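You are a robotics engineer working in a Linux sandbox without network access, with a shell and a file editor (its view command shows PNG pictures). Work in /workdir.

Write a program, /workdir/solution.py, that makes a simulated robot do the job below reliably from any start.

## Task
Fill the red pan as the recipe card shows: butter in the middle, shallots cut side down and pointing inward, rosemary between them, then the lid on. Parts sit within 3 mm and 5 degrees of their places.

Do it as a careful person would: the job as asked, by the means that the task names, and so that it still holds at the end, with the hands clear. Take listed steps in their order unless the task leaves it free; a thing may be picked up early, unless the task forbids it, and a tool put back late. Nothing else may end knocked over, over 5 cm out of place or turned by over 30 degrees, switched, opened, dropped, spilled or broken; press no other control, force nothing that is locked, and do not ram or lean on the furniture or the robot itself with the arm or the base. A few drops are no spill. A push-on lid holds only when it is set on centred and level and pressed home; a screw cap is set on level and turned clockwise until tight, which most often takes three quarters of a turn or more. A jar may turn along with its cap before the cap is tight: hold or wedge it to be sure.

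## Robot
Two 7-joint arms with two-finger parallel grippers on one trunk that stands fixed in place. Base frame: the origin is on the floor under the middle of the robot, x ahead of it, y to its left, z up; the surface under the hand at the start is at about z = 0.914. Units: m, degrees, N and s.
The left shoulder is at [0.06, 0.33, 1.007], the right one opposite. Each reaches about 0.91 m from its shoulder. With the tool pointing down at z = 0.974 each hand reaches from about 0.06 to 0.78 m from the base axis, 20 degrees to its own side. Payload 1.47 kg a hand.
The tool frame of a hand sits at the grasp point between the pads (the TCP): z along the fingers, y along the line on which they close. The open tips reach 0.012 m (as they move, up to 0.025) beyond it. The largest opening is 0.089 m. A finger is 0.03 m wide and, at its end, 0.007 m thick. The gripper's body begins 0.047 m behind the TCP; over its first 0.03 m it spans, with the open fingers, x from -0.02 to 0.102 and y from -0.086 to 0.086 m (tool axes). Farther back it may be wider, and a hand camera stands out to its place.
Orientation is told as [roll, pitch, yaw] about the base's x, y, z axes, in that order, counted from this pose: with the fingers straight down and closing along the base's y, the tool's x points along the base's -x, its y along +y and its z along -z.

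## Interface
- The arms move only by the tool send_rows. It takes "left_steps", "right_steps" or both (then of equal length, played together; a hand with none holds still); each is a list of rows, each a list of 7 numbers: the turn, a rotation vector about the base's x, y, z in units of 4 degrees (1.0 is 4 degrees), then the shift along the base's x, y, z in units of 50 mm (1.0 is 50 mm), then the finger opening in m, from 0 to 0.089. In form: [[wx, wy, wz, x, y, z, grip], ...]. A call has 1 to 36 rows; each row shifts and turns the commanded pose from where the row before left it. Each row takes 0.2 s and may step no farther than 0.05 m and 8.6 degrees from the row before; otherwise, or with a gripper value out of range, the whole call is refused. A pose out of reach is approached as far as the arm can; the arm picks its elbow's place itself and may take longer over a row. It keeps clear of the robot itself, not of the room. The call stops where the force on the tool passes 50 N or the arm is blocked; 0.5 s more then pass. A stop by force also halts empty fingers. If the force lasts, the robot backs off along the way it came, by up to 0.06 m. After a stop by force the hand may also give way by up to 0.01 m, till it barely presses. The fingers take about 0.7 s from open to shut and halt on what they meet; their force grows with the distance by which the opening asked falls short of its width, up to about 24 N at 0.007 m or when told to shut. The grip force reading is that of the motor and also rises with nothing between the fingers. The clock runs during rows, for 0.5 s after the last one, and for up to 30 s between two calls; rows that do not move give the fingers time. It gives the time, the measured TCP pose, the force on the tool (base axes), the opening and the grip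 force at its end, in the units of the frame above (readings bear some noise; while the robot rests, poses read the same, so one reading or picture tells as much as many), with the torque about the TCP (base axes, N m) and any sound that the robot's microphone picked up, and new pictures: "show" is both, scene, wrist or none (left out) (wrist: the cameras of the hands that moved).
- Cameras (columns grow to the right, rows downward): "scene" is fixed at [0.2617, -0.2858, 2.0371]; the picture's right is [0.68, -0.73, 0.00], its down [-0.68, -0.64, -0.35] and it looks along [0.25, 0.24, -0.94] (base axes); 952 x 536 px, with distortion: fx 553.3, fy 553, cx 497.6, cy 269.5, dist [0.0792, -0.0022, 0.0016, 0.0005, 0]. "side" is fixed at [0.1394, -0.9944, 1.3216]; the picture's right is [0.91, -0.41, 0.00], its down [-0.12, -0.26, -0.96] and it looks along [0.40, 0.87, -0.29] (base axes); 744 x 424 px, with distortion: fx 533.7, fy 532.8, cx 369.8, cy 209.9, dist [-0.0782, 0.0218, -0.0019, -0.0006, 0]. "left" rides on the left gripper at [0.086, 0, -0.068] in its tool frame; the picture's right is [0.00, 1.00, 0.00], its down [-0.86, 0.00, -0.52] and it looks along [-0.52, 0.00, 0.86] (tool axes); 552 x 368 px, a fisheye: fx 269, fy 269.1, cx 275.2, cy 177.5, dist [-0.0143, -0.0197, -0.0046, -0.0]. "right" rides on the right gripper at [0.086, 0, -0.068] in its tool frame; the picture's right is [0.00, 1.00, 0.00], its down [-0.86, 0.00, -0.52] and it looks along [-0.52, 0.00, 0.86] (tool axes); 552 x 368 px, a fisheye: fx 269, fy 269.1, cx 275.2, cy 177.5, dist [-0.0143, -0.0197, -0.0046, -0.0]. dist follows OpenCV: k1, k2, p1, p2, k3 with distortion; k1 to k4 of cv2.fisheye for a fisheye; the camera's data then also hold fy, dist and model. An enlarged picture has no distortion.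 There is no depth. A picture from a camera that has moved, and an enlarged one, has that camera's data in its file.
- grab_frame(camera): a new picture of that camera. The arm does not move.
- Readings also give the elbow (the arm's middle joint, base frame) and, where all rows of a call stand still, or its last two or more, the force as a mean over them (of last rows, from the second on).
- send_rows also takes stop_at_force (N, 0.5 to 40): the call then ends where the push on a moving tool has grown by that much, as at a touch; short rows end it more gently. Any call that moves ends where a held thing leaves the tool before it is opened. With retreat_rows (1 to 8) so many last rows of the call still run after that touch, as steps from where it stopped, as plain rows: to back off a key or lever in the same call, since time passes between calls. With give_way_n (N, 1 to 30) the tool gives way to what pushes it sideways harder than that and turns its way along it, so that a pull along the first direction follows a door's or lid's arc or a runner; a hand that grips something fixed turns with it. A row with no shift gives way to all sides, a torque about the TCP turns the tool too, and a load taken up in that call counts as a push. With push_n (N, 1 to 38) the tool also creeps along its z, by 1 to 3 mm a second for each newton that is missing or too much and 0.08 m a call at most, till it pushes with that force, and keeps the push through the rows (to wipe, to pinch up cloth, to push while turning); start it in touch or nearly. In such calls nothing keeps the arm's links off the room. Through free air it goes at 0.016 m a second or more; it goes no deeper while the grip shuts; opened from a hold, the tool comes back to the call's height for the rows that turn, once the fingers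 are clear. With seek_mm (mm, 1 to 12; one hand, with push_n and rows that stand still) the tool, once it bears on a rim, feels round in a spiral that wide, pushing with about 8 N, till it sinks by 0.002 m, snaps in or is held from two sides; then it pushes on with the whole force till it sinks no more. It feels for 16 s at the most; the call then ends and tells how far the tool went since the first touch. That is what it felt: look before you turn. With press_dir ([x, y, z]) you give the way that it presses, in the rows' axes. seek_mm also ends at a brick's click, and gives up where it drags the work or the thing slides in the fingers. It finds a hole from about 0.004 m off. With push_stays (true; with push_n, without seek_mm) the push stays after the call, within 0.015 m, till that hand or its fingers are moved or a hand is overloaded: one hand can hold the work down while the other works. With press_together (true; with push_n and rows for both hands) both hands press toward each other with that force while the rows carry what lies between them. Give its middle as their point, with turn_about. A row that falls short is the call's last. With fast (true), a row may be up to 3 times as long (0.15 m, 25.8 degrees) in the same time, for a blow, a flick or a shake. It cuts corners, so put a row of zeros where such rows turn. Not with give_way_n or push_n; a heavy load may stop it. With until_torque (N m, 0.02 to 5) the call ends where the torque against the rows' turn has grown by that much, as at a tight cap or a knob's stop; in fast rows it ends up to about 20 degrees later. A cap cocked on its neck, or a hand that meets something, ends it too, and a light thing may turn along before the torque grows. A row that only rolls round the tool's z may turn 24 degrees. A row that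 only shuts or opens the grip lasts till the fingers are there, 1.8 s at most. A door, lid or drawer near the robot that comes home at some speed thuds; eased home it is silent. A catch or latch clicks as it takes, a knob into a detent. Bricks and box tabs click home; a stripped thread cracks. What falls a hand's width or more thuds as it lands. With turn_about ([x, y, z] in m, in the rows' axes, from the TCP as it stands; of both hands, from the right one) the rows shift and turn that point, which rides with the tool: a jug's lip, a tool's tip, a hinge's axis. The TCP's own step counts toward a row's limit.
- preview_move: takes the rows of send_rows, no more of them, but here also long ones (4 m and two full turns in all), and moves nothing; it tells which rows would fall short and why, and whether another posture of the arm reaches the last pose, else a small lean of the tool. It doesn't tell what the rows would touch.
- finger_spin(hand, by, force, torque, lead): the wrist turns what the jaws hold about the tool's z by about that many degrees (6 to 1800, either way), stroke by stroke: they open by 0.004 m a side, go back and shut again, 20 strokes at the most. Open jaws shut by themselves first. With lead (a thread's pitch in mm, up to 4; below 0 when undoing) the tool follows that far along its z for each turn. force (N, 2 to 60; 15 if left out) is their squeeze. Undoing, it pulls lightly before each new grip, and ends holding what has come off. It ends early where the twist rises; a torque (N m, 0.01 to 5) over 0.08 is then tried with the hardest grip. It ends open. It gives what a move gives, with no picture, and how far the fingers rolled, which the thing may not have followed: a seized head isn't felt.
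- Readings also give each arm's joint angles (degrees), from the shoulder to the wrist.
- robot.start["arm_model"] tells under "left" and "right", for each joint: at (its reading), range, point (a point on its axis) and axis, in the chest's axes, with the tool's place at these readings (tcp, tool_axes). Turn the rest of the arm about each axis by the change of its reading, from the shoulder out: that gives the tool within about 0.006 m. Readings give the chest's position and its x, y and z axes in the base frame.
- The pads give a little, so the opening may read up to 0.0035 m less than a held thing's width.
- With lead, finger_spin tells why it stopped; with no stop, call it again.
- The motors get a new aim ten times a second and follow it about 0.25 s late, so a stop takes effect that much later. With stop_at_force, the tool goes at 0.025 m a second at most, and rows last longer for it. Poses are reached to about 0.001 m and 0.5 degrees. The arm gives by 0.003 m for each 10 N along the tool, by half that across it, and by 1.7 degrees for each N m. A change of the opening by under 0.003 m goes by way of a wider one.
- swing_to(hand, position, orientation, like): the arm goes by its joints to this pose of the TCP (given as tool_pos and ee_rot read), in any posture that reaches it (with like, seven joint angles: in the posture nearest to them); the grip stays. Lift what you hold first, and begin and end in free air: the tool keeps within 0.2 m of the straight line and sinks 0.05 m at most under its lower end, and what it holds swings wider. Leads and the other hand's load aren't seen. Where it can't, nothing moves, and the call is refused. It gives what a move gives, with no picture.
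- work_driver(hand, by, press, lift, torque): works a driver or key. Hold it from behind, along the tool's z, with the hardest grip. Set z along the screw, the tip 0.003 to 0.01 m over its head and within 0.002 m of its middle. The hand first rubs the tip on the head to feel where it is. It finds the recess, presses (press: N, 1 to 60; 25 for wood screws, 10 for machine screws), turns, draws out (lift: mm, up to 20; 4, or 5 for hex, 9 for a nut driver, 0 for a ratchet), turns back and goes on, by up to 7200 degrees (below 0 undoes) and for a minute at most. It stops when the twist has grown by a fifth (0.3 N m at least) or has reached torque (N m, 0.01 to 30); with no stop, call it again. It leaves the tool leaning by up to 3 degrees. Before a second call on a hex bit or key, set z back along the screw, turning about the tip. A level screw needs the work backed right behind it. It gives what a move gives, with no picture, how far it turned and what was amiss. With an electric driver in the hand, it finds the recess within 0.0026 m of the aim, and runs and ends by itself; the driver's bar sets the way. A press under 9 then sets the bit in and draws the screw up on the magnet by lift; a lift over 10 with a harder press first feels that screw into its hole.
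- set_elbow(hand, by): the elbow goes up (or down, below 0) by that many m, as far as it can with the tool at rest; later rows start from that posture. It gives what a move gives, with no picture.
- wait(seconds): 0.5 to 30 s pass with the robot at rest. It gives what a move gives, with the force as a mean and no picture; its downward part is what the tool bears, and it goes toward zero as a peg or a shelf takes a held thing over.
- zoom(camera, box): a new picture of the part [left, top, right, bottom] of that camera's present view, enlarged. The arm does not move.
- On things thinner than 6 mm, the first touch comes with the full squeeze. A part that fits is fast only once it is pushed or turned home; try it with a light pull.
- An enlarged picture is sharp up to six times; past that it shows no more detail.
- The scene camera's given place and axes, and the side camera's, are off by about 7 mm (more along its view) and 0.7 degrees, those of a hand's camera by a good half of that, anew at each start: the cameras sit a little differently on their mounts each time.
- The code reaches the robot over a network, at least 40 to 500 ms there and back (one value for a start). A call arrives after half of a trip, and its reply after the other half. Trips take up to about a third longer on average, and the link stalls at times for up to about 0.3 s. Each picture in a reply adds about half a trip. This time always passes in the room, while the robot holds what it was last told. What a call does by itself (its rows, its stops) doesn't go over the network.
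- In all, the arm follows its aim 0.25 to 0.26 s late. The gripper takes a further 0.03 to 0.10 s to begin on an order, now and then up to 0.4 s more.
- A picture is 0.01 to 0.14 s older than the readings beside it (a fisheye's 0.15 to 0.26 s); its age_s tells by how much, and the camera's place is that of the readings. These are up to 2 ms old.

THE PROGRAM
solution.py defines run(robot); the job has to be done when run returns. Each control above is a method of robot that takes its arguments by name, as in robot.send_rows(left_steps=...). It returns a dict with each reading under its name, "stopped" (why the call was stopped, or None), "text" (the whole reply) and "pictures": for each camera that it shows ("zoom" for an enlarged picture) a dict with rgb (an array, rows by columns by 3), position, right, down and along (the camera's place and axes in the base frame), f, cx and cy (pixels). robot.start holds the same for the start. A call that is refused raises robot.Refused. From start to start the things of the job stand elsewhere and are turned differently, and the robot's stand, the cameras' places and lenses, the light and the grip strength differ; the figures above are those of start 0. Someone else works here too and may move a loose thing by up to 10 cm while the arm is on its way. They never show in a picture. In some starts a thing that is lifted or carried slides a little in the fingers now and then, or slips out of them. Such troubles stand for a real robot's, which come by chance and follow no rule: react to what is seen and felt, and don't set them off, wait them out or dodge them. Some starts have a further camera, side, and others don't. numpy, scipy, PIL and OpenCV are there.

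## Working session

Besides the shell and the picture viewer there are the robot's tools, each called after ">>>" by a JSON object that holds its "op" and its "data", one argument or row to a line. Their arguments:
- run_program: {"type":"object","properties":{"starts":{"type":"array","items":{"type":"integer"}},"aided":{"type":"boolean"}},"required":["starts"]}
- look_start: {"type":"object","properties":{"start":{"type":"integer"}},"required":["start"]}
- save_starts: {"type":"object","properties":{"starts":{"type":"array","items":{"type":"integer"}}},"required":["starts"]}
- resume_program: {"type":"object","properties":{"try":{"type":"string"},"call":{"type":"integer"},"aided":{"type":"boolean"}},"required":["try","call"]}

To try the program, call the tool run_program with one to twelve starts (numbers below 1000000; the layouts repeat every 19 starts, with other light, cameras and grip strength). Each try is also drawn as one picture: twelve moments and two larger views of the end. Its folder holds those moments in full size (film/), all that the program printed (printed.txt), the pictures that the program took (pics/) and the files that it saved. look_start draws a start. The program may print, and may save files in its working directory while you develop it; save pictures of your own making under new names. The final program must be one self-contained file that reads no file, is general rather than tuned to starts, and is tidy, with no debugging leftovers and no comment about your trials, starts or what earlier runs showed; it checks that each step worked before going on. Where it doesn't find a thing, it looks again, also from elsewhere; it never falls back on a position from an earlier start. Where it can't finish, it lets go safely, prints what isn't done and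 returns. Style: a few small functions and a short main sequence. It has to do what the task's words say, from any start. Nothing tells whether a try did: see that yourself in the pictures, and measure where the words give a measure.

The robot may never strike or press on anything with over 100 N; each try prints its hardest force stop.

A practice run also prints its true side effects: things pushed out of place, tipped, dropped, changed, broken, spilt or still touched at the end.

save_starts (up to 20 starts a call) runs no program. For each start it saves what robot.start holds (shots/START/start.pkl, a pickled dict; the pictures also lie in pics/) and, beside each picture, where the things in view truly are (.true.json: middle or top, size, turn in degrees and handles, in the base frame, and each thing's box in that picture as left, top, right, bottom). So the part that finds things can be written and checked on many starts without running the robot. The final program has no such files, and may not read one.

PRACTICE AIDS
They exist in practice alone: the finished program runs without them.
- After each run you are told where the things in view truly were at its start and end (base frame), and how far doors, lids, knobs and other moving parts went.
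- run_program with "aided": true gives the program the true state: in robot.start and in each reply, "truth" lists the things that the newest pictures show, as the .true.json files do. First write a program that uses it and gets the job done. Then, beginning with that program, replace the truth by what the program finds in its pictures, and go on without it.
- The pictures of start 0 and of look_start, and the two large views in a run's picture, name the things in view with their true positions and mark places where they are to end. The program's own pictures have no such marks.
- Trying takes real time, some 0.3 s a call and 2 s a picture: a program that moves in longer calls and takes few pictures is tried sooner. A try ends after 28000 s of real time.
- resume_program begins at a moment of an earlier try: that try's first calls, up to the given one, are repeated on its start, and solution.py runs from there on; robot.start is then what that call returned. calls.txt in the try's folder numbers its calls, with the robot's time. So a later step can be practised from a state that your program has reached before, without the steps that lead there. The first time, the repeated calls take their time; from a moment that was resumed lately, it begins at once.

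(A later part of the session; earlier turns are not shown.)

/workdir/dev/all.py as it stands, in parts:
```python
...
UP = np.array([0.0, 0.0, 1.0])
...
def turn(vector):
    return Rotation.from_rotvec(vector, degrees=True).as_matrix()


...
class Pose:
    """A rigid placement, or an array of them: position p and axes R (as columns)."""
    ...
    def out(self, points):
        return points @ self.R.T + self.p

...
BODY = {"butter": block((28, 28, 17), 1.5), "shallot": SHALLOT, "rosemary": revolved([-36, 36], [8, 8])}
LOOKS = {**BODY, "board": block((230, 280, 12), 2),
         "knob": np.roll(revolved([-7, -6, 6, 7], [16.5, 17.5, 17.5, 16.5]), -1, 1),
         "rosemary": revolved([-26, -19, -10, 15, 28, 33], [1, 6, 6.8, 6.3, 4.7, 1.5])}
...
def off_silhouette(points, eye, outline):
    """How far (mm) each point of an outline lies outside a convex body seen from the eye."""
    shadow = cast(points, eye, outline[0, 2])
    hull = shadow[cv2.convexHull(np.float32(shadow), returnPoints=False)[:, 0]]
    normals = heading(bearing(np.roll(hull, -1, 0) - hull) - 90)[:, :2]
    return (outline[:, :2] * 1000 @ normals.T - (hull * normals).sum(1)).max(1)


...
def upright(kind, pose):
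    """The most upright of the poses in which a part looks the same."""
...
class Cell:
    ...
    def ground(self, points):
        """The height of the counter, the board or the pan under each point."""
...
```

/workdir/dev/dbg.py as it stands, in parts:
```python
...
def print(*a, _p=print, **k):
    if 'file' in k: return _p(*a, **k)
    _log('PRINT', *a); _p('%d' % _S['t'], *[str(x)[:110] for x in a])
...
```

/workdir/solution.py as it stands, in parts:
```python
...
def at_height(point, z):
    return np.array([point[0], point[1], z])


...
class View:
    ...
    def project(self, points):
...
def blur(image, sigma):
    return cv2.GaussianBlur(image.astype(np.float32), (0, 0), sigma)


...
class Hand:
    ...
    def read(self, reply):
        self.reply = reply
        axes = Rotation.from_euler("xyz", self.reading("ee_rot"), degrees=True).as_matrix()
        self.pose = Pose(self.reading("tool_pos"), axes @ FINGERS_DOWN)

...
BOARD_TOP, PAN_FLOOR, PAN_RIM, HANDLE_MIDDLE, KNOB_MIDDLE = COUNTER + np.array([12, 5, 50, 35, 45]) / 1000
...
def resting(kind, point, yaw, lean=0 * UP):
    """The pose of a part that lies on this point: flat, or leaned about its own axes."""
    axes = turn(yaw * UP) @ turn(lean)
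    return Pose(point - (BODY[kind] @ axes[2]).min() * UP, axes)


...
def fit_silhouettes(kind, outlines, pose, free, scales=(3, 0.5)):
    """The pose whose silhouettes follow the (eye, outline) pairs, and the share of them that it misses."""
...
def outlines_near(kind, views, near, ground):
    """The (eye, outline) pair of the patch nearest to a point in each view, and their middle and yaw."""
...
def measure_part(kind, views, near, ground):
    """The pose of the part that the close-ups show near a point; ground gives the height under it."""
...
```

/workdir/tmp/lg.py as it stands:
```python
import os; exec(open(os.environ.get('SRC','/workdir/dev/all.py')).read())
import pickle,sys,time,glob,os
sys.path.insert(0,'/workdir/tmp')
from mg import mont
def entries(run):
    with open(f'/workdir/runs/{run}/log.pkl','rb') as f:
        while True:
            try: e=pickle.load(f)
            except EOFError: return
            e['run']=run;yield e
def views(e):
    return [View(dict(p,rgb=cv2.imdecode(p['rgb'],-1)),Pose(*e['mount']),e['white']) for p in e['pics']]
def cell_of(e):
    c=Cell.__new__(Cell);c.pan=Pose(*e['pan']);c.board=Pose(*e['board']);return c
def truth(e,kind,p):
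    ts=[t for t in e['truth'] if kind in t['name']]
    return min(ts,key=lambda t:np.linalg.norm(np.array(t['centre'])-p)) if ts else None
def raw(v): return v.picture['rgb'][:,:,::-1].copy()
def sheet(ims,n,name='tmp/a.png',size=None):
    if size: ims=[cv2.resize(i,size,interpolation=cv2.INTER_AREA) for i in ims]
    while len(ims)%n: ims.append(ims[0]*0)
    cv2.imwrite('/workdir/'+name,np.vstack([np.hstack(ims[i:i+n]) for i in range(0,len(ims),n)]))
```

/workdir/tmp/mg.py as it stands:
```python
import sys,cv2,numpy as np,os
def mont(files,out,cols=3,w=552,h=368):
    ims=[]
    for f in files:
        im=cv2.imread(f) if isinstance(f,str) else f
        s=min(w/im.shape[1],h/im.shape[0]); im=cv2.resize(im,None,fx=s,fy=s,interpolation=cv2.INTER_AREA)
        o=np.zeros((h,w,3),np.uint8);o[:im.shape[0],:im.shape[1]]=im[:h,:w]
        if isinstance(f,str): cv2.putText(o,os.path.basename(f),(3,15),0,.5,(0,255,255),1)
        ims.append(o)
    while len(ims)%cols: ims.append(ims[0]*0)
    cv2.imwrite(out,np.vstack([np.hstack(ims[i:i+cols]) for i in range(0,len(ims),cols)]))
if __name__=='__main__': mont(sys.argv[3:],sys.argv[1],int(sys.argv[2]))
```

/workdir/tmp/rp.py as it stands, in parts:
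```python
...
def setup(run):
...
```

View /workdir/tmp/a.png

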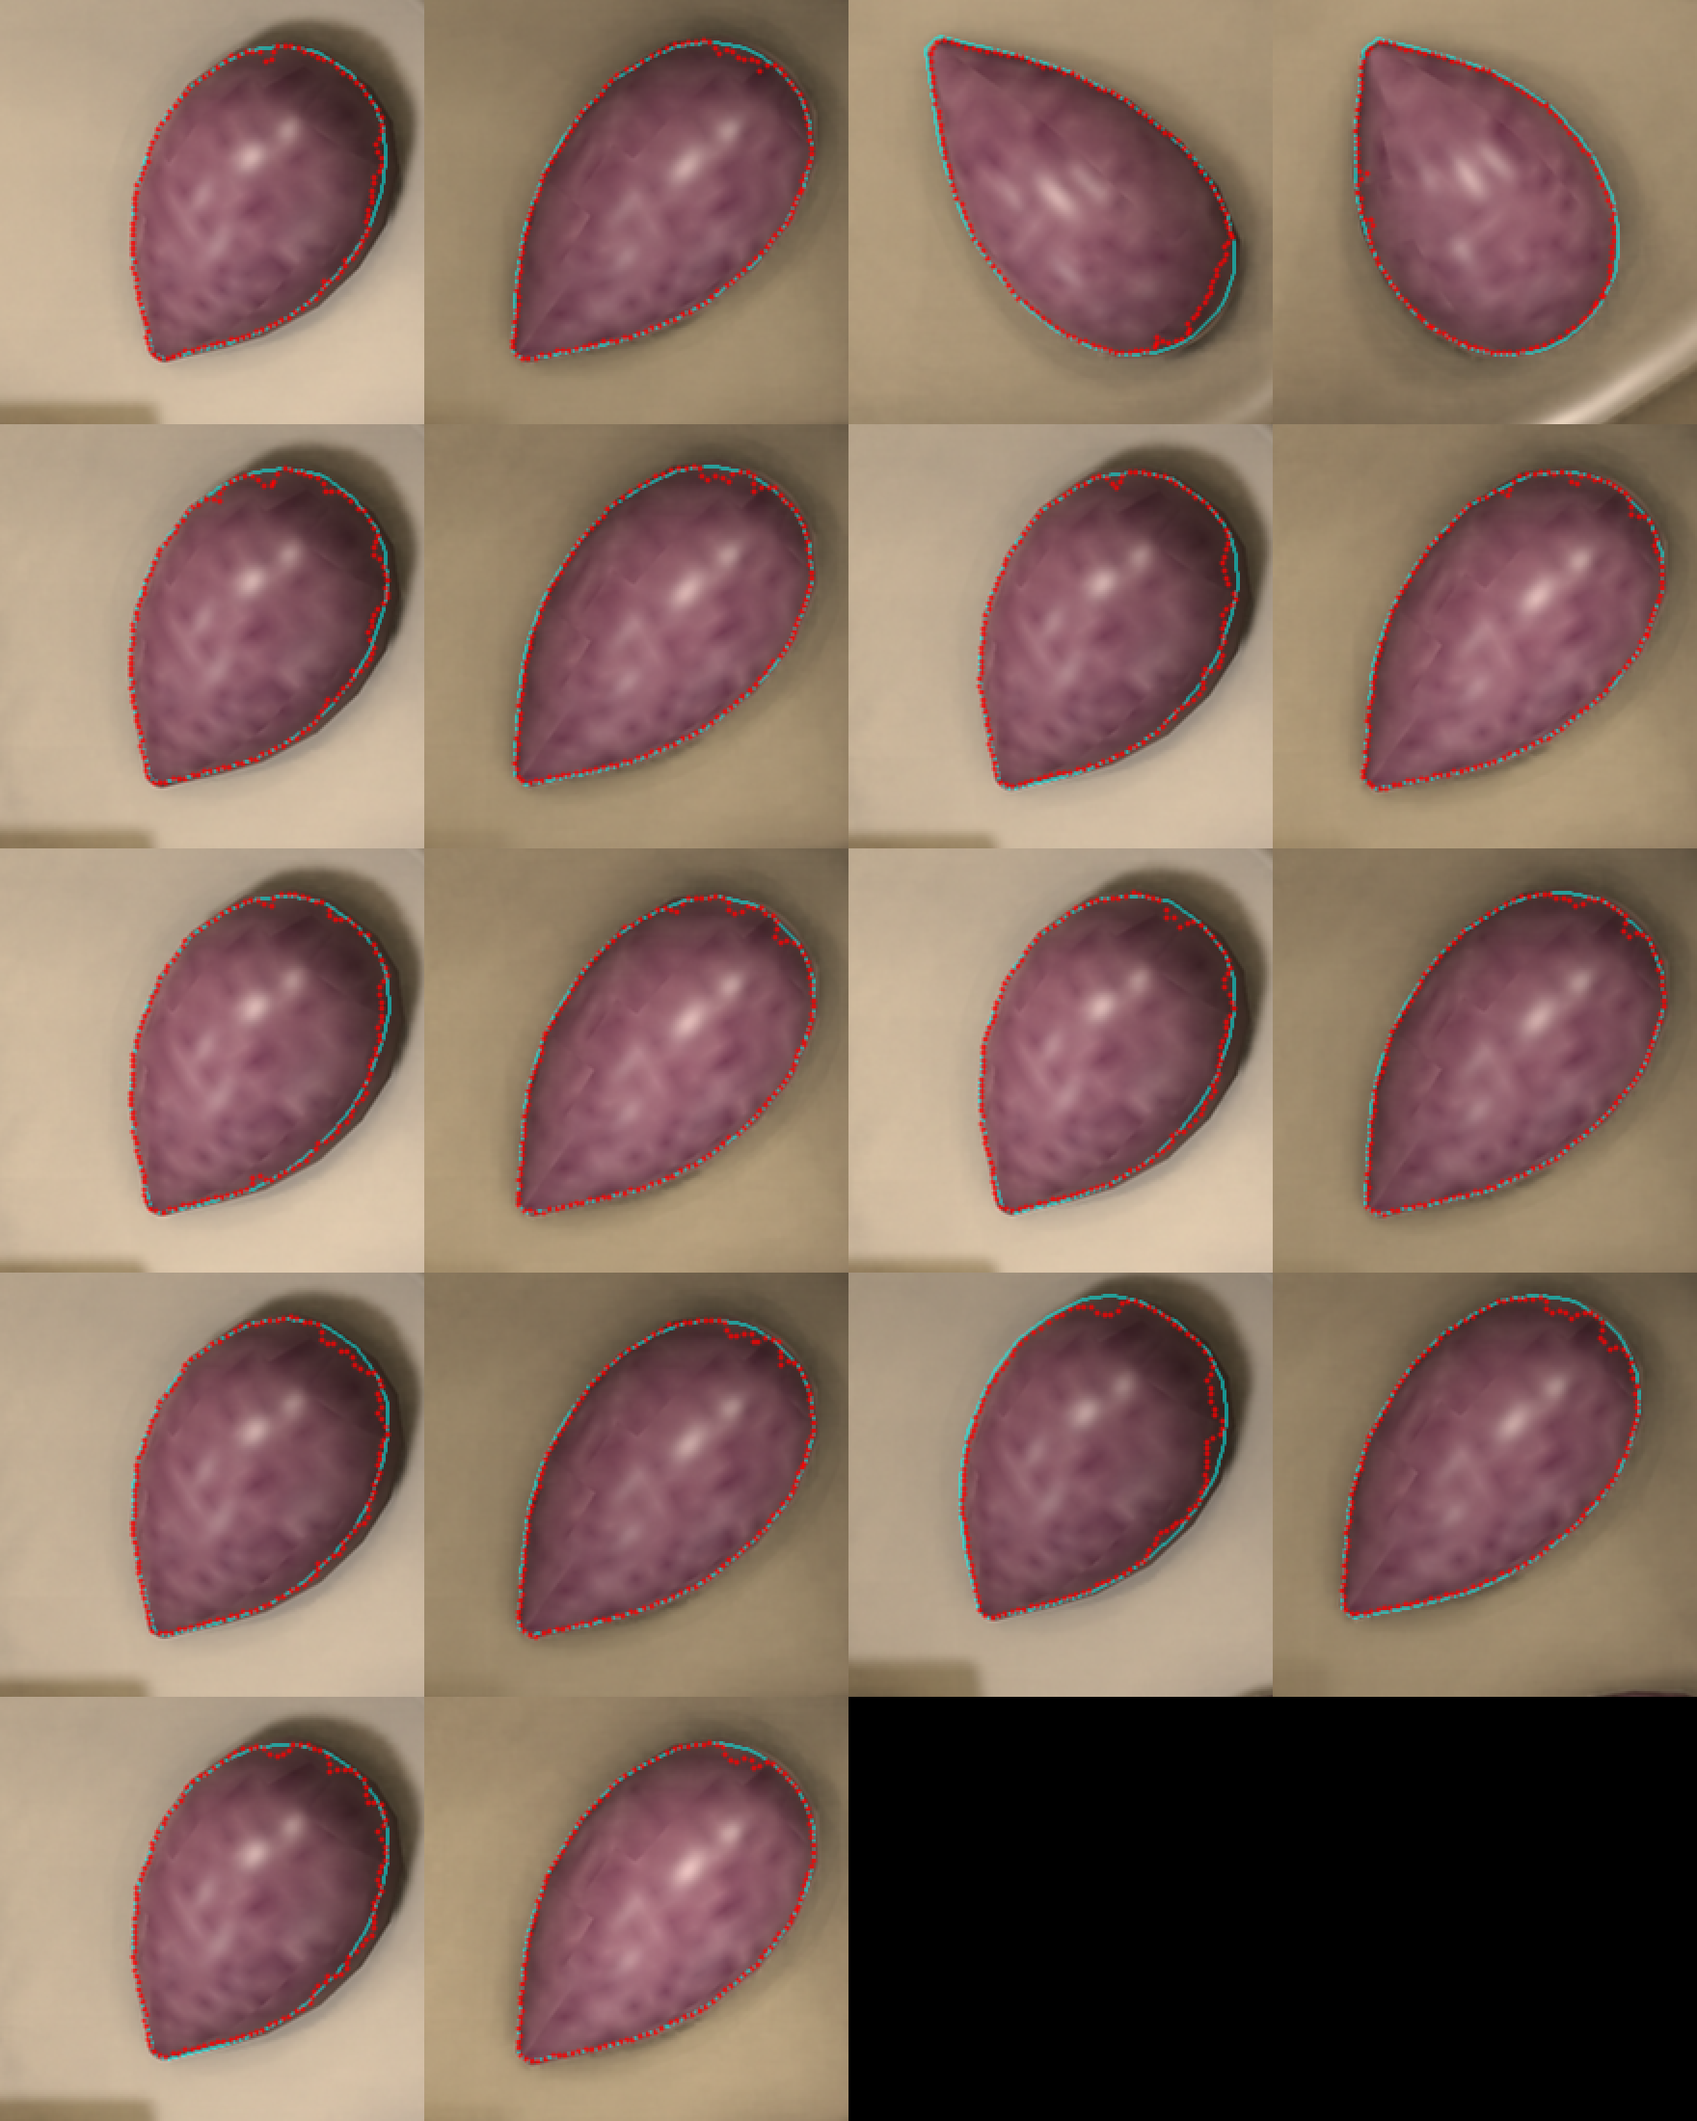

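```bash
cd /workdir; cmp solution.py tmp/final_v3.py && echo same; cat > tmp/rq.py <<'E'
exec(open('/workdir/tmp/rp.py').read().split("if __name__")[0])
c,looks,look=setup('029_start159')
np.set_printoptions(linewidth=200,precision=2,suppress=True)
for n in (1290,890):
    vs,near=look(n); pose=measure_part('shallot',vs[2:],near,c.ground)
    outs=outlines_near('shallot',vs[2:],near,c.ground)[0]
    ly,m=fit_silhouettes('shallot',outs,resting('shallot',at_height(pose.p,PAN_FLOOR),pose.yaw),[0,1,5])
    print(n,'free',fit_silhouettes('shallot',outs,pose,range(6))[1],'lying',m,'white',vs[2].white)
    v=vs[2]; x,y=np.int32(v.project(pose.p))
    for dy in (-30,0,30):
        row=blur(v.rgb,1)[y+dy,x+44:x+90:3]; light=row.mean(1); r,g,b=row.T/(light+.03)
        print(' light',light); print(' r-g  ',r-g); print(' b-g  ',b-g); print(' r+b-2g',r+b-2*g)
E
OMP_NUM_THREADS=1 python tmp/rq.py
```

```text
same
1290 free 0.09188391633550956 lying 0.20466841052447263 white [96.9  87.43 78.26]
 light [1.22 1.1  1.04 1.03 1.05 1.02 0.97 0.93 0.9  0.83 0.77 0.66 0.59 0.58 0.57 0.54]
 r-g   [0.31 0.34 0.37 0.36 0.34 0.33 0.33 0.33 0.33 0.33 0.33 0.36 0.37 0.36 0.32 0.3 ]
 b-g   [0.2  0.22 0.23 0.22 0.2  0.19 0.19 0.18 0.17 0.17 0.16 0.17 0.15 0.13 0.1  0.06]
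 r+b-2g [0.5  0.57 0.59 0.58 0.54 0.52 0.52 0.51 0.5  0.5  0.49 0.53 0.52 0.49 0.42 0.35]
 light [1.23 1.18 1.16 1.15 1.15 1.14 1.12 1.08 1.02 0.96 0.9  0.87 0.76 0.63 0.6  0.62]
 r-g   [0.32 0.31 0.31 0.3  0.29 0.29 0.28 0.3  0.31 0.31 0.31 0.3  0.33 0.35 0.29 0.22]
 b-g   [ 0.22  0.21  0.22  0.2   0.18  0.18  0.18  0.18  0.18  0.17  0.16  0.15  0.15  0.12  0.06 -0.01]
 r+b-2g [0.53 0.52 0.52 0.51 0.47 0.46 0.46 0.47 0.48 0.48 0.47 0.45 0.48 0.47 0.35 0.21]
 light [1.14 1.16 1.08 0.97 0.9  0.87 0.77 0.73 0.71 0.76 0.81 0.84 1.65 1.77 1.86 1.95]
 r-g   [ 0.32  0.3   0.31  0.34  0.34  0.32  0.35  0.34  0.32  0.25  0.18  0.11 -0.01 -0.02 -0.01 -0.01]
 b-g   [ 0.22  0.19  0.2   0.21  0.21  0.19  0.19  0.17  0.12  0.05 -0.   -0.03  0.02  0.01  0.   -0.01]
 r+b-2g [ 0.54  0.49  0.51  0.54  0.56  0.51  0.55  0.51  0.44  0.3   0.18  0.08  0.   -0.01 -0.01 -0.02]
890 free 0.08952230327910338 lying 0.18957862288890318 white [96.9  87.43 78.26]
 light [1.07 1.03 1.04 1.07 1.04 1.   0.96 0.9  0.83 0.78 0.7  0.6  0.57 0.55 0.51 0.5 ]
 r-g   [0.37 0.38 0.36 0.33 0.33 0.32 0.32 0.32 0.33 0.33 0.33 0.36 0.34 0.33 0.31 0.28]
 b-g   [0.23 0.24 0.22 0.2  0.19 0.17 0.17 0.17 0.16 0.16 0.14 0.15 0.12 0.09 0.05 0.01]
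 r+b-2g [0.6  0.61 0.58 0.53 0.52 0.5  0.48 0.49 0.49 0.48 0.48 0.52 0.46 0.42 0.35 0.29]
 light [1.17 1.15 1.13 1.13 1.12 1.08 1.04 0.98 0.93 0.88 0.85 0.75 0.62 0.59 0.6  0.58]
 r-g   [0.3  0.29 0.29 0.27 0.28 0.29 0.3  0.31 0.32 0.32 0.3  0.32 0.34 0.3  0.24 0.19]
 b-g   [ 0.21  0.21  0.2   0.18  0.18  0.18  0.18  0.18  0.18  0.17  0.15  0.15  0.13  0.06  0.   -0.03]
 r+b-2g [0.51 0.5  0.49 0.45 0.46 0.47 0.48 0.49 0.49 0.49 0.44 0.48 0.47 0.35 0.24 0.16]
 light [1.07 1.03 0.96 0.89 0.83 0.76 0.71 0.7  0.76 0.79 0.94 1.63 1.73 1.81 1.89 1.92]
 r-g   [ 0.32  0.33  0.33  0.35  0.35  0.34  0.33  0.3   0.24  0.18  0.09 -0.01 -0.02 -0.01 -0.01 -0.01]
 b-g   [ 0.2   0.21  0.2   0.2   0.21  0.18  0.16  0.12  0.06  0.   -0.01  0.02  0.01 -0.   -0.01 -0.02]
 r+b-2g [ 0.52  0.54  0.53  0.55  0.56  0.52  0.49  0.42  0.3   0.19  0.08  0.02 -0.01 -0.02 -0.02 -0.03]
```

```bash
cd /workdir; cat > tmp/m1.py <<'E'
# margin between lying and free fits, against the true tilt
exec(open('/workdir/tmp/lg.py').read())
def both(kind,vs,near,ground):
    def clearance(pose):
        body=pose.out(BODY[kind]); return body[:,2]-ground(body)
    outlines,middle,yaw=outlines_near(kind,vs,near,ground)
    starts={"butter": itertools.product((0, 45, 90, 135), (0, -45, 45, 90)),"shallot": itertools.product((0, 180), (0, -25, 25, -155, 155))}[kind]
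    fits=[fit_silhouettes(kind,outlines,Pose(middle,turn((yaw+s)*UP)@turn([r,0,0])),range(6)) for s,r in starts]
    pose,missed=min(fits,key=lambda f:f[1]+6*abs(clearance(f[0]).min())); pose=upright(kind,pose)
    levels=np.unique(ground(pose.out(BODY[kind])))
    ly,ml=min((fit_silhouettes(kind,outlines,resting(kind,at_height(pose.p,l),pose.yaw),[0,1,5]) for l in levels[:2]),key=lambda f:f[1])
    offs=np.concatenate([off_silhouette(ly.out(LOOKS[kind]),*o) for o in outlines])
    return pose,missed,ly,ml,len(levels),np.mean(clearance(ly)<-.002),np.mean(offs>1),np.mean(offs<-1)
for run in sys.argv[1:]:
    for e in entries(run):
        if e['tag']!='look' or e['kind'] not in ('shallot','butter'): continue
        c=cell_of(e); k=e['kind']; t=truth(e,k,np.array(e['point']))
        if not t: continue
        try: pose,m,ly,ml,nl,sunk,po,pi=both(k,views(e)[2:],e['point'],c.ground)
        except Trouble: continue
        t=truth(e,k,pose.p)
        print(run,e['n'],k,'true %d fit %.0f missed %.2f margin %.2f levels %d sunk %.2f out %.2f in %.2f'%(t['tilt'],pose.tilt,m,ml-m,nl,sunk,po,pi),'err',np.round((ly.p-t['centre'])*1e3,1),flush=True)
E
ls runs/*/log.pkl | tr '\n' ' '; export OMP_NUM_THREADS=1
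(timeout 570 python tmp/m1.py 028_start79 028_start82 028_start88 028_start89 028_start90 028_start92 028_start94 028_start96 > tmp/m1a.txt 2>&1 &); timeout 570 python tmp/m1.py 026_start76 026_start77 026_start82 026_start83 026_start89 026_start91 026_start94 026_start92 > tmp/m1b.txt 2>&1; wc -l tmp/m1?.txt
```

```text
runs/004_start0/log.pkl runs/005_start0/log.pkl runs/006_start13/log.pkl runs/007_start20/log.pkl runs/007_start21/log.pkl runs/007_start7/log.pkl runs/008_start1/log.pkl runs/008_start12/log.pkl runs/008_start14/log.pkl runs/008_start16/log.pkl runs/008_start2/log.pkl runs/008_start26/log.pkl runs/008_start30/log.pkl runs/008_start4/log.pkl runs/008_start8/log.pkl runs/008_start9/log.pkl runs/009_start0/log.pkl runs/009_start1/log.pkl runs/009_start6/log.pkl runs/009_start7/log.pkl runs/010_start1/log.pkl runs/010_start6/log.pkl runs/012_start23/log.pkl runs/012_start32/log.pkl runs/013_start32/log.pkl runs/013_start35/log.pkl runs/014_start23/log.pkl runs/014_start35/log.pkl runs/017_start0/log.pkl runs/017_start1/log.pkl runs/017_start14/log.pkl runs/017_start17/log.pkl runs/017_start2/log.pkl runs/017_start3/log.pkl runs/017_start7/log.pkl runs/017_start9/log.pkl runs/018_start0/log.pkl runs/019_start0/log.pkl runs/019_start1/log.pkl runs/019_start11/log.pkl runs/019_start2/log.pkl runs/019_start26/log.pkl runs/019_start3/log.pkl runs/019_start7/log.pkl runs/020_start26/log.pkl runs/020_start3/log.pkl runs/020_start45/log.pkl runs/020_start7/log.pkl runs/022_start1/log.pkl runs/022_start13/log.pkl runs/022_start16/log.pkl runs/022_start18/log.pkl runs/022_start6/log.pkl runs/022_start8/log.pkl runs/024_start129/log.pkl runs/025_start129/log.pkl runs/026_start76/log.pkl runs/026_start77/log.pkl runs/026_start82/log.pkl runs/026_start83/log.pkl runs/026_start89/log.pkl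 runs/026_start91/log.pkl runs/026_start92/log.pkl runs/026_start94/log.pkl runs/027_start92/log.pkl runs/028_start79/log.pkl runs/028_start82/log.pkl runs/028_start88/log.pkl runs/028_start89/log.pkl runs/028_start90/log.pkl runs/028_start92/log.pkl runs/028_start94/log.pkl runs/028_start96/log.pkl   312 tmp/m1a.txt
  320 tmp/m1b.txt
  632 total
```

```bash
cd /workdir; cat tmp/m1a.txt tmp/m1b.txt > tmp/m1.txt; echo FLAT; awk '$5<3 && $11>0.045' tmp/m1.txt | sort -k11 -n | cut -c1-150; echo TILTED; awk '$5>=3' tmp/m1.txt | sort -k11 -n | cut -c1-150
```

```text
FLAT
026_start76 180 shallot true 0 fit 5 missed 0.02 margin 0.05 levels 1 sunk 0.00 out 0.00 in 0.00 err [ 0.  -0.4  0.5]
026_start76 38 butter true 0 fit 1 missed 0.03 margin 0.05 levels 1 sunk 0.00 out 0.00 in 0.00 err [ 0.1 -1.1  0.5]
026_start76 455 shallot true 0 fit 4 missed 0.04 margin 0.05 levels 1 sunk 0.00 out 0.00 in 0.00 err [ 0.4 -0.1  0.5]
026_start83 1096 shallot true 0 fit 4 missed 0.08 margin 0.05 levels 1 sunk 0.00 out 0.00 in 0.06 err [ 0.4 -0.7  0.5]
026_start83 186 shallot true 0 fit 5 missed 0.08 margin 0.05 levels 1 sunk 0.00 out 0.00 in 0.06 err [ 0.8 -0.1  0.5]
026_start83 259 shallot true 0 fit 4 missed 0.09 margin 0.05 levels 1 sunk 0.00 out 0.00 in 0.06 err [ 0.5 -0.4  0.5]
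026_start83 60 butter true 0 fit 2 missed 0.08 margin 0.05 levels 1 sunk 0.00 out 0.00 in 0.00 err [ 0.4 -0.9  0.5]
026_start89 1175 butter true 0 fit 3 missed 0.05 margin 0.05 levels 1 sunk 0.00 out 0.00 in 0.00 err [-0.5 -0.6  0.5]
026_start89 1193 shallot true 0 fit 4 missed 0.04 margin 0.05 levels 1 sunk 0.00 out 0.00 in 0.01 err [0.3 0.4 0.5]
026_start91 261 shallot true 0 fit 1 missed 0.03 margin 0.05 levels 1 sunk 0.00 out 0.00 in 0.00 err [0.  0.3 0.5]
026_start91 36 butter true 0 fit 5 missed 0.09 margin 0.05 levels 1 sunk 0.00 out 0.00 in 0.00 err [ 0.3 -0.1  0.5]
026_start94 807 shallot true 0 fit 3 missed 0.02 margin 0.05 levels 1 sunk 0.00 out 0.00 in 0.00 err [ 0.6 -0.4  0.5]
028_start79 178 shallot true 0 fit 3 missed 0.03 margin 0.05 levels 1 sunk 0.00 out 0.00 in 0.00 err [-0.5 -0.4  0.5]
028_start79 315 shallot true 0 fit 4 missed 0.03 margin 0.05 levels 1 sunk 0.00 out 0.00 in 0.00 err [-0.3 -0.5  0.5]
028_start79 499 shallot true 0 fit 0 missed 0.03 margin 0.05 levels 2 sunk 0.13 out 0.00 in 0.00 err [-0.4  0.3  0.5]
028_start79 742 shallot true 0 fit 1 missed 0.03 margin 0.05 levels 1 sunk 0.00 out 0.00 in 0.00 err [ 0.5 -0.8  0.5]
028_start90 1119 shallot true 0 fit 5 missed 0.14 margin 0.05 levels 1 sunk 0.00 out 0.00 in 0.10 err [-0.1 -0.3  0.5]
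028_start90 1125 shallot true 0 fit 3 missed 0.10 margin 0.05 levels 1 sunk 0.00 out 0.00 in 0.05 err [ 0.9 -0.3  0.5]
028_start90 1137 shallot true 0 fit 5 missed 0.06 margin 0.05 levels 1 sunk 0.00 out 0.00 in 0.02 err [0.5 0.7 0.5]
028_start90 67 butter true 0 fit 2 missed 0.04 margin 0.05 levels 1 sunk 0.00 out 0.00 in 0.00 err [0.4 0.3 0.5]
028_start90 876 shallot true 0 fit 5 missed 0.14 margin 0.05 levels 1 sunk 0.00 out 0.00 in 0.10 err [ 0.6 -0.5  0.5]
028_start90 909 shallot true 0 fit 5 missed 0.16 margin 0.05 levels 1 sunk 0.00 out 0.00 in 0.14 err [-0.2 -0.3  0.5]
028_start90 915 shallot true 0 fit 7 missed 0.08 margin 0.05 levels 1 sunk 0.00 out 0.00 in 0.03 err [ 1.1 -0.3  0.5]
028_start92 808 shallot true 0 fit 25 missed 0.11 margin 0.05 levels 1 sunk 0.00 out 0.00 in 0.09 err [ 0.5 -0.2  0.5]
028_start94 631 shallot true 0 fit 19 missed 0.05 margin 0.05 levels 1 sunk 0.00 out 0.00 in 0.03 err [-0.2  0.   0.5]
028_start94 831 shallot true 0 fit 5 missed 0.07 margin 0.05 levels 1 sunk 0.00 out 0.00 in 0.04 err [ 0.6 -0.7  0.5]
026_start76 606 shallot true 0 fit 2 missed 0.03 margin 0.06 levels 1 sunk 0.00 out 0.00 in 0.00 err [ 0.2 -0.3  0.5]
026_start82 533 shallot true 0 fit 7 missed 0.11 margin 0.06 levels 1 sunk 0.00 out 0.00 in 0.06 err [ 0.4 -0.3  0.5]
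026_start83 866 shallot true 0 fit 6 missed 0.10 margin 0.06 levels 1 sunk 0.00 out 0.00 in 0.06 err [ 0.5 -0.4  0.5]
026_start91 393 shallot true 0 fit 4 missed 0.03 margin 0.06 levels 1 sunk 0.00 out 0.00 in 0.00 err [0.2 0.6 0.5]
026_start91 453 shallot true 0 fit 1 missed 0.02 margin 0.06 levels 1 sunk 0.00 out 0.00 in 0.00 err [0.6 0.4 0.5]
026_start91 643 shallot true 0 fit 3 missed 0.02 margin 0.06 levels 1 sunk 0.00 out 0.00 in 0.00 err [-0.1 -0.4  0.5]
028_start79 554 shallot true 0 fit 2 missed 0.03 margin 0.06 levels 1 sunk 0.00 out 0.00 in 0.00 err [-0.3 -0.2  0.5]
028_start94 409 shallot true 0 fit 28 missed 0.06 margin 0.06 levels 1 sunk 0.00 out 0.00 in 0.10 err [ 0.7 -0.1  0.5]
026_start91 567 shallot true 0 fit 11 missed 0.10 margin 0.07 levels 2 sunk 0.05 out 0.00 in 0.11 err [ 0.6 -0.6  0.5]
028_start79 578 shallot true 0 fit 4 missed 0.05 margin 0.07 levels 1 sunk 0.00 out 0.00 in 0.01 err [ 0.3 -1.   0.5]
028_start89 801 shallot true 0 fit 21 missed 0.13 margin 0.07 levels 1 sunk 0.00 out 0.00 in 0.08 err [ 0.4 -0.9  0.5]
026_start91 69 shallot true 0 fit 1 missed 0.03 margin 0.09 levels 1 sunk 0.00 out 0.00 in 0.00 err [0.3 0.1 0.5]
028_start89 679 shallot true 0 fit 27 missed 0.17 margin 0.10 levels 1 sunk 0.00 out 0.00 in 0.21 err [ 0.3 -0.4  0.5]
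028_start90 606 shallot true 0 fit 2 missed 0.05 margin 0.13 levels 1 sunk 0.00 out 0.05 in 0.00 err [-0.8 -0.3  0.5]
028_start94 38 butter true 0 fit 6 missed 0.07 margin 0.16 levels 1 sunk 0.00 out 0.00 in 0.14 err [ 0.5 -0.5  0.5]
026_start94 38 butter true 0 fit 7 missed 0.11 margin 0.17 levels 1 sunk 0.00 out 0.00 in 0.18 err [ 0.3 -0.4  0.5]
TILTED
026_start76 135 shallot true 17 fit 16 missed 0.04 margin 0.24 levels 2 sunk 0.00 out 0.00 in 0.25 err [3.  1.1 4.5]
026_start76 513 shallot true 14 fit 14 missed 0.05 margin 0.25 levels 2 sunk 0.00 out 0.00 in 0.22 err [ 1.7 -2.2  6.5]
026_start89 417 shallot true 19 fit 20 missed 0.04 margin 0.25 levels 2 sunk 0.00 out 0.14 in 0.11 err [ 0.2 -2.7  4.5]
028_start88 513 shallot true 16 fit 17 missed 0.04 margin 0.25 levels 2 sunk 0.00 out 0.00 in 0.17 err [ 1.2 -2.3  4.5]
028_start79 586 shallot true 19 fit 17 missed 0.05 margin 0.26 levels 2 sunk 0.00 out 0.04 in 0.18 err [ 0.6 -2.7  4.5]
028_start82 326 shallot true 166 fit 166 missed 0.08 margin 0.27 levels 2 sunk 0.00 out 0.15 in 0.13 err [-1.3  0.2 13.5]
028_start89 395 shallot true 19 fit 21 missed 0.07 margin 0.27 levels 2 sunk 0.00 out 0.14 in 0.12 err [-0.  -2.5  4.5]
028_start94 572 shallot true 15 fit 14 missed 0.09 margin 0.27 levels 2 sunk 0.00 out 0.21 in 0.03 err [-2.2 -0.4 -6.5]
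026_start77 289 shallot true 22 fit 18 missed 0.03 margin 0.28 levels 2 sunk 0.00 out 0.13 in 0.12 err [ 0.6 -2.7  5.5]
028_start79 149 shallot true 16 fit 14 missed 0.08 margin 0.28 levels 2 sunk 0.00 out 0.14 in 0.18 err [-3.3 -0.3  5.5]
026_start89 553 shallot true 172 fit 171 missed 0.07 margin 0.29 levels 2 sunk 0.00 out 0.20 in 0.08 err [-1.6 -1.8 11.5]
028_start79 220 shallot true 16 fit 15 missed 0.03 margin 0.29 levels 2 sunk 0.00 out 0.03 in 0.17 err [1.1 2.1 5.5]
026_start89 833 shallot true 167 fit 168 missed 0.07 margin 0.30 levels 2 sunk 0.00 out 0.10 in 0.17 err [-2.3 -2.2 11.5]
026_start94 603 shallot true 15 fit 14 missed 0.03 margin 0.30 levels 2 sunk 0.00 out 0.01 in 0.20 err [ 2.2 -1.8  5.5]
028_start96 176 shallot true 22 fit 18 missed 0.05 margin 0.30 levels 2 sunk 0.00 out 0.13 in 0.13 err [ 0.5 -2.4  5.5]
026_start77 355 shallot true 22 fit 21 missed 0.03 margin 0.35 levels 2 sunk 0.00 out 0.06 in 0.24 err [ 0.1 -2.7  5.5]
028_start90 577 shallot true 22 fit 23 missed 0.06 margin 0.35 levels 2 sunk 0.00 out 0.00 in 0.34 err [ 0.9 -1.1  6.5]
026_start91 172 shallot true 34 fit 35 missed 0.03 margin 0.37 levels 2 sunk 0.00 out 0.01 in 0.36 err [4.8 0.4 4.5]
026_start82 103 shallot true 18 fit 24 missed 0.04 margin 0.38 levels 2 sunk 0.00 out 0.14 in 0.18 err [-0.6  0.3  5.5]
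026_start91 114 shallot true 22 fit 22 missed 0.03 margin 0.38 levels 2 sunk 0.00 out 0.00 in 0.31 err [1.9 3.6 6.5]
028_start82 126 shallot true 18 fit 23 missed 0.04 margin 0.38 levels 2 sunk 0.00 out 0.15 in 0.18 err [-0.4  0.2  5.5]
028_start96 484 shallot true 22 fit 20 missed 0.04 margin 0.38 levels 2 sunk 0.00 out 0.08 in 0.25 err [-0.2 -3.1  5.5]
026_start76 73 shallot true 23 fit 22 missed 0.03 margin 0.39 levels 2 sunk 0.00 out 0.00 in 0.34 err [4.4 0.5 6.5]
028_start90 374 shallot true 18 fit 17 missed 0.05 margin 0.39 levels 2 sunk 0.00 out 0.02 in 0.36 err [ 2.8 -0.7  7.5]
026_start92 1130 shallot true 138 fit 139 missed 0.07 margin 0.43 levels 75 sunk 0.11 out 0.44 in 0.02 err [-1.6  1.8  1.7]
026_start92 118 shallot true 15 fit 17 missed 0.05 margin 0.43 levels 2 sunk 0.10 out 0.43 in 0.00 err [-2.8  0.8 -6.5]
028_start90 177 shallot true 16 fit 15 missed 0.05 margin 0.43 levels 2 sunk 0.00 out 0.06 in 0.36 err [2.2 0.8 5.5]
026_start92 1190 shallot true 138 fit 138 missed 0.05 margin 0.44 levels 73 sunk 0.09 out 0.45 in 0.01 err [-1.3  1.6  1.9]
028_start90 36 butter true 32 fit 32 missed 0.04 margin 0.44 levels 2 sunk 0.00 out 0.13 in 0.26 err [0.9 1.1 2.5]
028_start92 117 shallot true 15 fit 16 missed 0.04 margin 0.44 levels 2 sunk 0.00 out 0.21 in 0.19 err [-0.7  0.2  5.5]
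028_start96 352 shallot true 143 fit 144 missed 0.13 margin 0.45 levels 1 sunk 0.00 out 0.44 in 0.08 err [ 0.5 -0.7  1.5]
026_start82 345 shallot true 152 fit 152 missed 0.05 margin 0.46 levels 1 sunk 0.00 out 0.30 in 0.15 err [-0.  -6.8  1.5]
026_start92 1070 shallot true 138 fit 138 missed 0.05 margin 0.47 levels 70 sunk 0.09 out 0.46 in 0.01 err [-1.2  1.3  1.6]
026_start92 490 shallot true 138 fit 135 missed 0.07 margin 0.47 levels 40 sunk 0.10 out 0.32 in 0.17 err [-6.8  1.9  2.1]
026_start92 645 shallot true 138 fit 137 missed 0.08 margin 0.47 levels 43 sunk 0.05 out 0.49 in 0.04 err [-1.4  2.1  2.8]
026_start92 800 shallot true 138 fit 139 missed 0.04 margin 0.47 levels 71 sunk 0.09 out 0.46 in 0.00 err [-1.4  1.4  1.5]
026_start92 860 shallot true 138 fit 139 missed 0.04 margin 0.47 levels 71 sunk 0.09 out 0.46 in 0.01 err [-1.2  1.5  1.8]
026_start92 950 shallot true 138 fit 135 missed 0.06 margin 0.47 levels 70 sunk 0.13 out 0.27 in 0.21 err [-4.1  1.7  2.2]
026_start94 778 shallot true 15 fit 14 missed 0.03 margin 0.47 levels 2 sunk 0.00 out 0.15 in 0.24 err [ 1.  -0.8  5.5]
026_start76 270 shallot true 152 fit 152 missed 0.08 margin 0.48 levels 2 sunk 0.12 out 0.46 in 0.07 err [ 2.7 -3.6  1.5]
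026_start89 674 shallot true 138 fit 139 missed 0.05 margin 0.48 levels 1 sunk 0.00 out 0.36 in 0.10 err [-0.5  1.5  1.5]
026_start91 498 shallot true 4 fit 9 missed 0.06 margin 0.48 levels 121 sunk 0.51 out 0.32 in 0.18 err [-22.2 -10.  -50.5]
026_start92 1220 shallot true 138 fit 135 missed 0.06 margin 0.48 levels 72 sunk 0.13 out 0.29 in 0.21 err [-4.2  1.8  1.6]
026_start92 1280 shallot true 138 fit 134 missed 0.05 margin 0.48 levels 68 sunk 0.13 out 0.28 in 0.21 err [-4.3  1.7  1.5]
026_start92 1340 shallot true 138 fit 139 missed 0.04 margin 0.48 levels 70 sunk 0.10 out 0.45 in 0.01 err [-1.5  1.5  1.7]
026_start92 890 shallot true 138 fit 135 missed 0.06 margin 0.48 levels 72 sunk 0.14 out 0.29 in 0.22 err [-4.5  1.8  1.7]
026_start92 920 shallot true 138 fit 137 missed 0.04 margin 0.48 levels 71 sunk 0.09 out 0.47 in 0.00 err [-1.5  1.3  1.6]
026_start89 387 shallot true 138 fit 139 missed 0.06 margin 0.49 levels 1 sunk 0.00 out 0.38 in 0.09 err [-0.1  1.2  1.5]
026_start92 1010 shallot true 138 fit 135 missed 0.05 margin 0.49 levels 68 sunk 0.13 out 0.30 in 0.20 err [-4.   1.8  1.7]
026_start92 1160 shallot true 138 fit 135 missed 0.06 margin 0.49 levels 70 sunk 0.13 out 0.30 in 0.21 err [-4.2  1.7  1.9]
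026_start92 460 shallot true 138 fit 136 missed 0.07 margin 0.49 levels 43 sunk 0.05 out 0.46 in 0.06 err [-1.7  2.1  2.1]
026_start92 675 shallot true 138 fit 135 missed 0.07 margin 0.49 levels 44 sunk 0.10 out 0.34 in 0.17 err [-6.8  2.2  1.6]
026_start92 740 shallot true 138 fit 135 missed 0.06 margin 0.49 levels 69 sunk 0.13 out 0.30 in 0.24 err [-3.9  1.6  1.6]
028_start79 289 shallot true 39 fit 42 missed 0.06 margin 0.49 levels 1 sunk 0.00 out 0.38 in 0.11 err [-8.5 -3.9 -8.5]
028_start88 176 shallot true 152 fit 150 missed 0.22 margin 0.50 levels 1 sunk 0.00 out 0.41 in 0.28 err [-6.5  3.6  1.5]
028_start89 746 shallot true 152 fit 154 missed 0.12 margin 0.50 levels 1 sunk 0.00 out 0.51 in 0.05 err [-1.3 -0.9  1.5]
026_start82 300 shallot true 168 fit 165 missed 0.10 margin 0.51 levels 1 sunk 0.00 out 0.52 in 0.04 err [-3.7 -5.2 -0.5]
026_start83 359 shallot true 143 fit 145 missed 0.09 margin 0.51 levels 1 sunk 0.00 out 0.44 in 0.10 err [2.1 1.2 1.5]
026_start83 646 shallot true 143 fit 144 missed 0.11 margin 0.51 levels 1 sunk 0.00 out 0.33 in 0.22 err [-3.6  3.3  1.5]
026_start83 690 shallot true 143 fit 146 missed 0.07 margin 0.52 levels 1 sunk 0.00 out 0.45 in 0.09 err [1.4 0.7 1.5]
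026_start83 786 shallot true 50 fit 48 missed 0.07 margin 0.52 levels 2 sunk 0.00 out 0.30 in 0.24 err [ -4.5  -8.7 -17.5]
026_start94 681 shallot true 143 fit 141 missed 0.12 margin 0.52 levels 1 sunk 0.00 out 0.19 in 0.39 err [-6.3  1.   1.5]
026_start89 340 shallot true 152 fit 151 missed 0.11 margin 0.53 levels 1 sunk 0.00 out 0.46 in 0.17 err [-5.3  4.1  1.5]
026_start94 657 shallot true 152 fit 152 missed 0.09 margin 0.53 levels 1 sunk 0.00 out 0.45 in 0.15 err [-3.9  0.8  1.5]
026_start89 639 shallot true 138 fit 138 missed 0.05 margin 0.54 levels 1 sunk 0.00 out 0.36 in 0.16 err [-7.2  2.3  1.5]
026_start94 646 shallot true 138 fit 137 missed 0.05 margin 0.54 levels 1 sunk 0.00 out 0.40 in 0.16 err [-0.8  1.   1.5]
028_start89 326 shallot true 138 fit 141 missed 0.06 margin 0.54 levels 1 sunk 0.00 out 0.42 in 0.13 err [-1.7  0.3  1.5]
028_start89 350 shallot true 138 fit 140 missed 0.06 margin 0.54 levels 1 sunk 0.00 out 0.40 in 0.13 err [-1.8  0.3  1.5]
028_start92 382 shallot true 152 fit 156 missed 0.10 margin 0.54 levels 1 sunk 0.00 out 0.51 in 0.08 err [-1.4 -0.2  1.5]
026_start89 867 shallot true 157 fit 159 missed 0.12 margin 0.55 levels 1 sunk 0.00 out 0.55 in 0.08 err [ 0.7 -1.1  1.5]
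028_start82 355 shallot true 157 fit 156 missed 0.07 margin 0.55 levels 1 sunk 0.00 out 0.45 in 0.14 err [-0.2 -5.   1.5]
028_start90 820 shallot true 157 fit 156 missed 0.08 margin 0.55 levels 1 sunk 0.00 out 0.29 in 0.28 err [-3.5 -5.   1.5]
026_start89 704 shallot true 138 fit 137 missed 0.05 margin 0.56 levels 1 sunk 0.00 out 0.39 in 0.16 err [-7.4  2.2  1.5]
028_start90 776 shallot true 143 fit 142 missed 0.05 margin 0.56 levels 1 sunk 0.00 out 0.36 in 0.20 err [-0.1 -5.4  1.5]
026_start76 424 shallot true 143 fit 142 missed 0.03 margin 0.57 levels 1 sunk 0.00 out 0.36 in 0.18 err [-5.2 -1.5  1.5]
026_start77 454 shallot true 157 fit 157 missed 0.14 margin 0.57 levels 1 sunk 0.00 out 0.50 in 0.14 err [-1.4  3.1  1.5]
026_start89 580 shallot true 143 fit 142 missed 0.08 margin 0.57 levels 1 sunk 0.00 out 0.40 in 0.20 err [-2.6  2.1  1.5]
026_start94 335 shallot true 152 fit 150 missed 0.09 margin 0.57 levels 1 sunk 0.00 out 0.51 in 0.17 err [-6.   1.   1.5]
028_start90 749 shallot true 143 fit 145 missed 0.05 margin 0.57 levels 1 sunk 0.00 out 0.44 in 0.15 err [ 1.  -0.1  1.5]
026_start83 717 shallot true 143 fit 141 missed 0.08 margin 0.58 levels 1 sunk 0.00 out 0.47 in 0.19 err [-2.2  1.8  1.5]
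028_start89 279 shallot true 152 fit 151 missed 0.10 margin 0.58 levels 1 sunk 0.00 out 0.42 in 0.21 err [-7.3  1.8  1.5]
028_start96 285 shallot true 157 fit 157 missed 0.10 margin 0.58 levels 1 sunk 0.00 out 0.49 in 0.12 err [-3.2 -1.   1.5]
026_start83 336 shallot true 143 fit 143 missed 0.07 margin 0.59 levels 1 sunk 0.00 out 0.39 in 0.23 err [-5.1 -2.2  1.5]
028_start96 249 shallot true 157 fit 155 missed 0.08 margin 0.59 levels 1 sunk 0.00 out 0.46 in 0.18 err [-5.6 -0.5  1.5]
028_start96 379 shallot true 143 fit 141 missed 0.09 margin 0.59 levels 1 sunk 0.00 out 0.48 in 0.18 err [-2.2 -2.9  1.5]
026_start94 305 shallot true 152 fit 152 missed 0.09 margin 0.60 levels 1 sunk 0.00 out 0.52 in 0.13 err [-2.3 -1.   1.5]
028_start89 532 shallot true 152 fit 143 missed 0.10 margin 0.62 levels 1 sunk 0.00 out 0.54 in 0.15 err [-2.1 -3.6  1.5]
028_start92 351 shallot true 152 fit 152 missed 0.08 margin 0.62 levels 1 sunk 0.00 out 0.52 in 0.16 err [-5.5 -4.   1.5]
028_start89 559 shallot true 152 fit 151 missed 0.06 margin 0.63 levels 1 sunk 0.00 out 0.42 in 0.24 err [ 1.1 -5.7  1.5]
028_start90 495 shallot true 157 fit 158 missed 0.08 margin 0.63 levels 1 sunk 0.00 out 0.52 in 0.15 err [-2.1  1.5  1.5]
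026_start92 1310 shallot true 138 fit 135 missed 0.03 margin 0.64 levels 67 sunk 0.18 out 0.46 in 0.19 err [-4.2  2.2  2.1]
026_start92 770 shallot true 138 fit 135 missed 0.04 margin 0.64 levels 67 sunk 0.19 out 0.47 in 0.19 err [-4.8  2.4  1.6]
026_start92 830 shallot true 138 fit 135 missed 0.03 margin 0.64 levels 67 sunk 0.18 out 0.46 in 0.19 err [-4.6  2.2  2. ]
026_start92 980 shallot true 138 fit 135 missed 0.03 margin 0.64 levels 67 sunk 0.18 out 0.47 in 0.19 err [-4.3  2.4  2.1]
028_start88 202 shallot true 152 fit 151 missed 0.07 margin 0.64 levels 1 sunk 0.00 out 0.41 in 0.27 err [-5.6 -5.4  1.5]
028_start94 337 shallot true 33 fit 34 missed 0.02 margin 0.64 levels 1 sunk 0.00 out 0.32 in 0.29 err [-1.2  0.4 -7.5]
026_start89 734 shallot true 138 fit 139 missed 0.06 margin 0.65 levels 1 sunk 0.00 out 0.41 in 0.29 err [-4.3  2.5  1.5]
026_start92 1040 shallot true 138 fit 134 missed 0.04 margin 0.65 levels 67 sunk 0.18 out 0.47 in 0.21 err [-4.6  2.2  1.9]
026_start92 1100 shallot true 138 fit 135 missed 0.03 margin 0.65 levels 66 sunk 0.17 out 0.46 in 0.19 err [-4.3  2.2  2.4]
026_start92 1250 shallot true 138 fit 135 missed 0.04 margin 0.65 levels 69 sunk 0.19 out 0.48 in 0.19 err [-4.9  2.2  1.7]
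028_start92 578 shallot true 157 fit 157 missed 0.08 margin 0.65 levels 1 sunk 0.00 out 0.58 in 0.14 err [-2.7 -0.4  1.5]
026_start92 430 shallot true 138 fit 135 missed 0.04 margin 0.66 levels 40 sunk 0.10 out 0.48 in 0.18 err [-4.4  2.8  2.3]
026_start94 571 shallot true 152 fit 150 missed 0.09 margin 0.66 levels 1 sunk 0.00 out 0.43 in 0.30 err [-8.1  0.2  1.5]
026_start94 611 shallot true 152 fit 150 missed 0.07 margin 0.66 levels 1 sunk 0.00 out 0.41 in 0.30 err [-7.5  0.5  1.5]
026_start77 427 shallot true 138 fit 134 missed 0.11 margin 0.67 levels 1 sunk 0.00 out 0.25 in 0.51 err [-3.7 -1.4  1.5]
026_start82 373 shallot true 143 fit 142 missed 0.07 margin 0.67 levels 1 sunk 0.00 out 0.46 in 0.26 err [ 6.3 -2.1  1.5]
026_start89 758 shallot true 143 fit 142 missed 0.06 margin 0.67 levels 1 sunk 0.00 out 0.47 in 0.24 err [-4.4 -3.6  1.5]
026_start92 705 shallot true 138 fit 136 missed 0.04 margin 0.67 levels 41 sunk 0.13 out 0.48 in 0.22 err [-5.   3.4  1.5]
026_start94 275 shallot true 152 fit 150 missed 0.07 margin 0.70 levels 1 sunk 0.00 out 0.42 in 0.33 err [-7.1  1.3  1.5]
```

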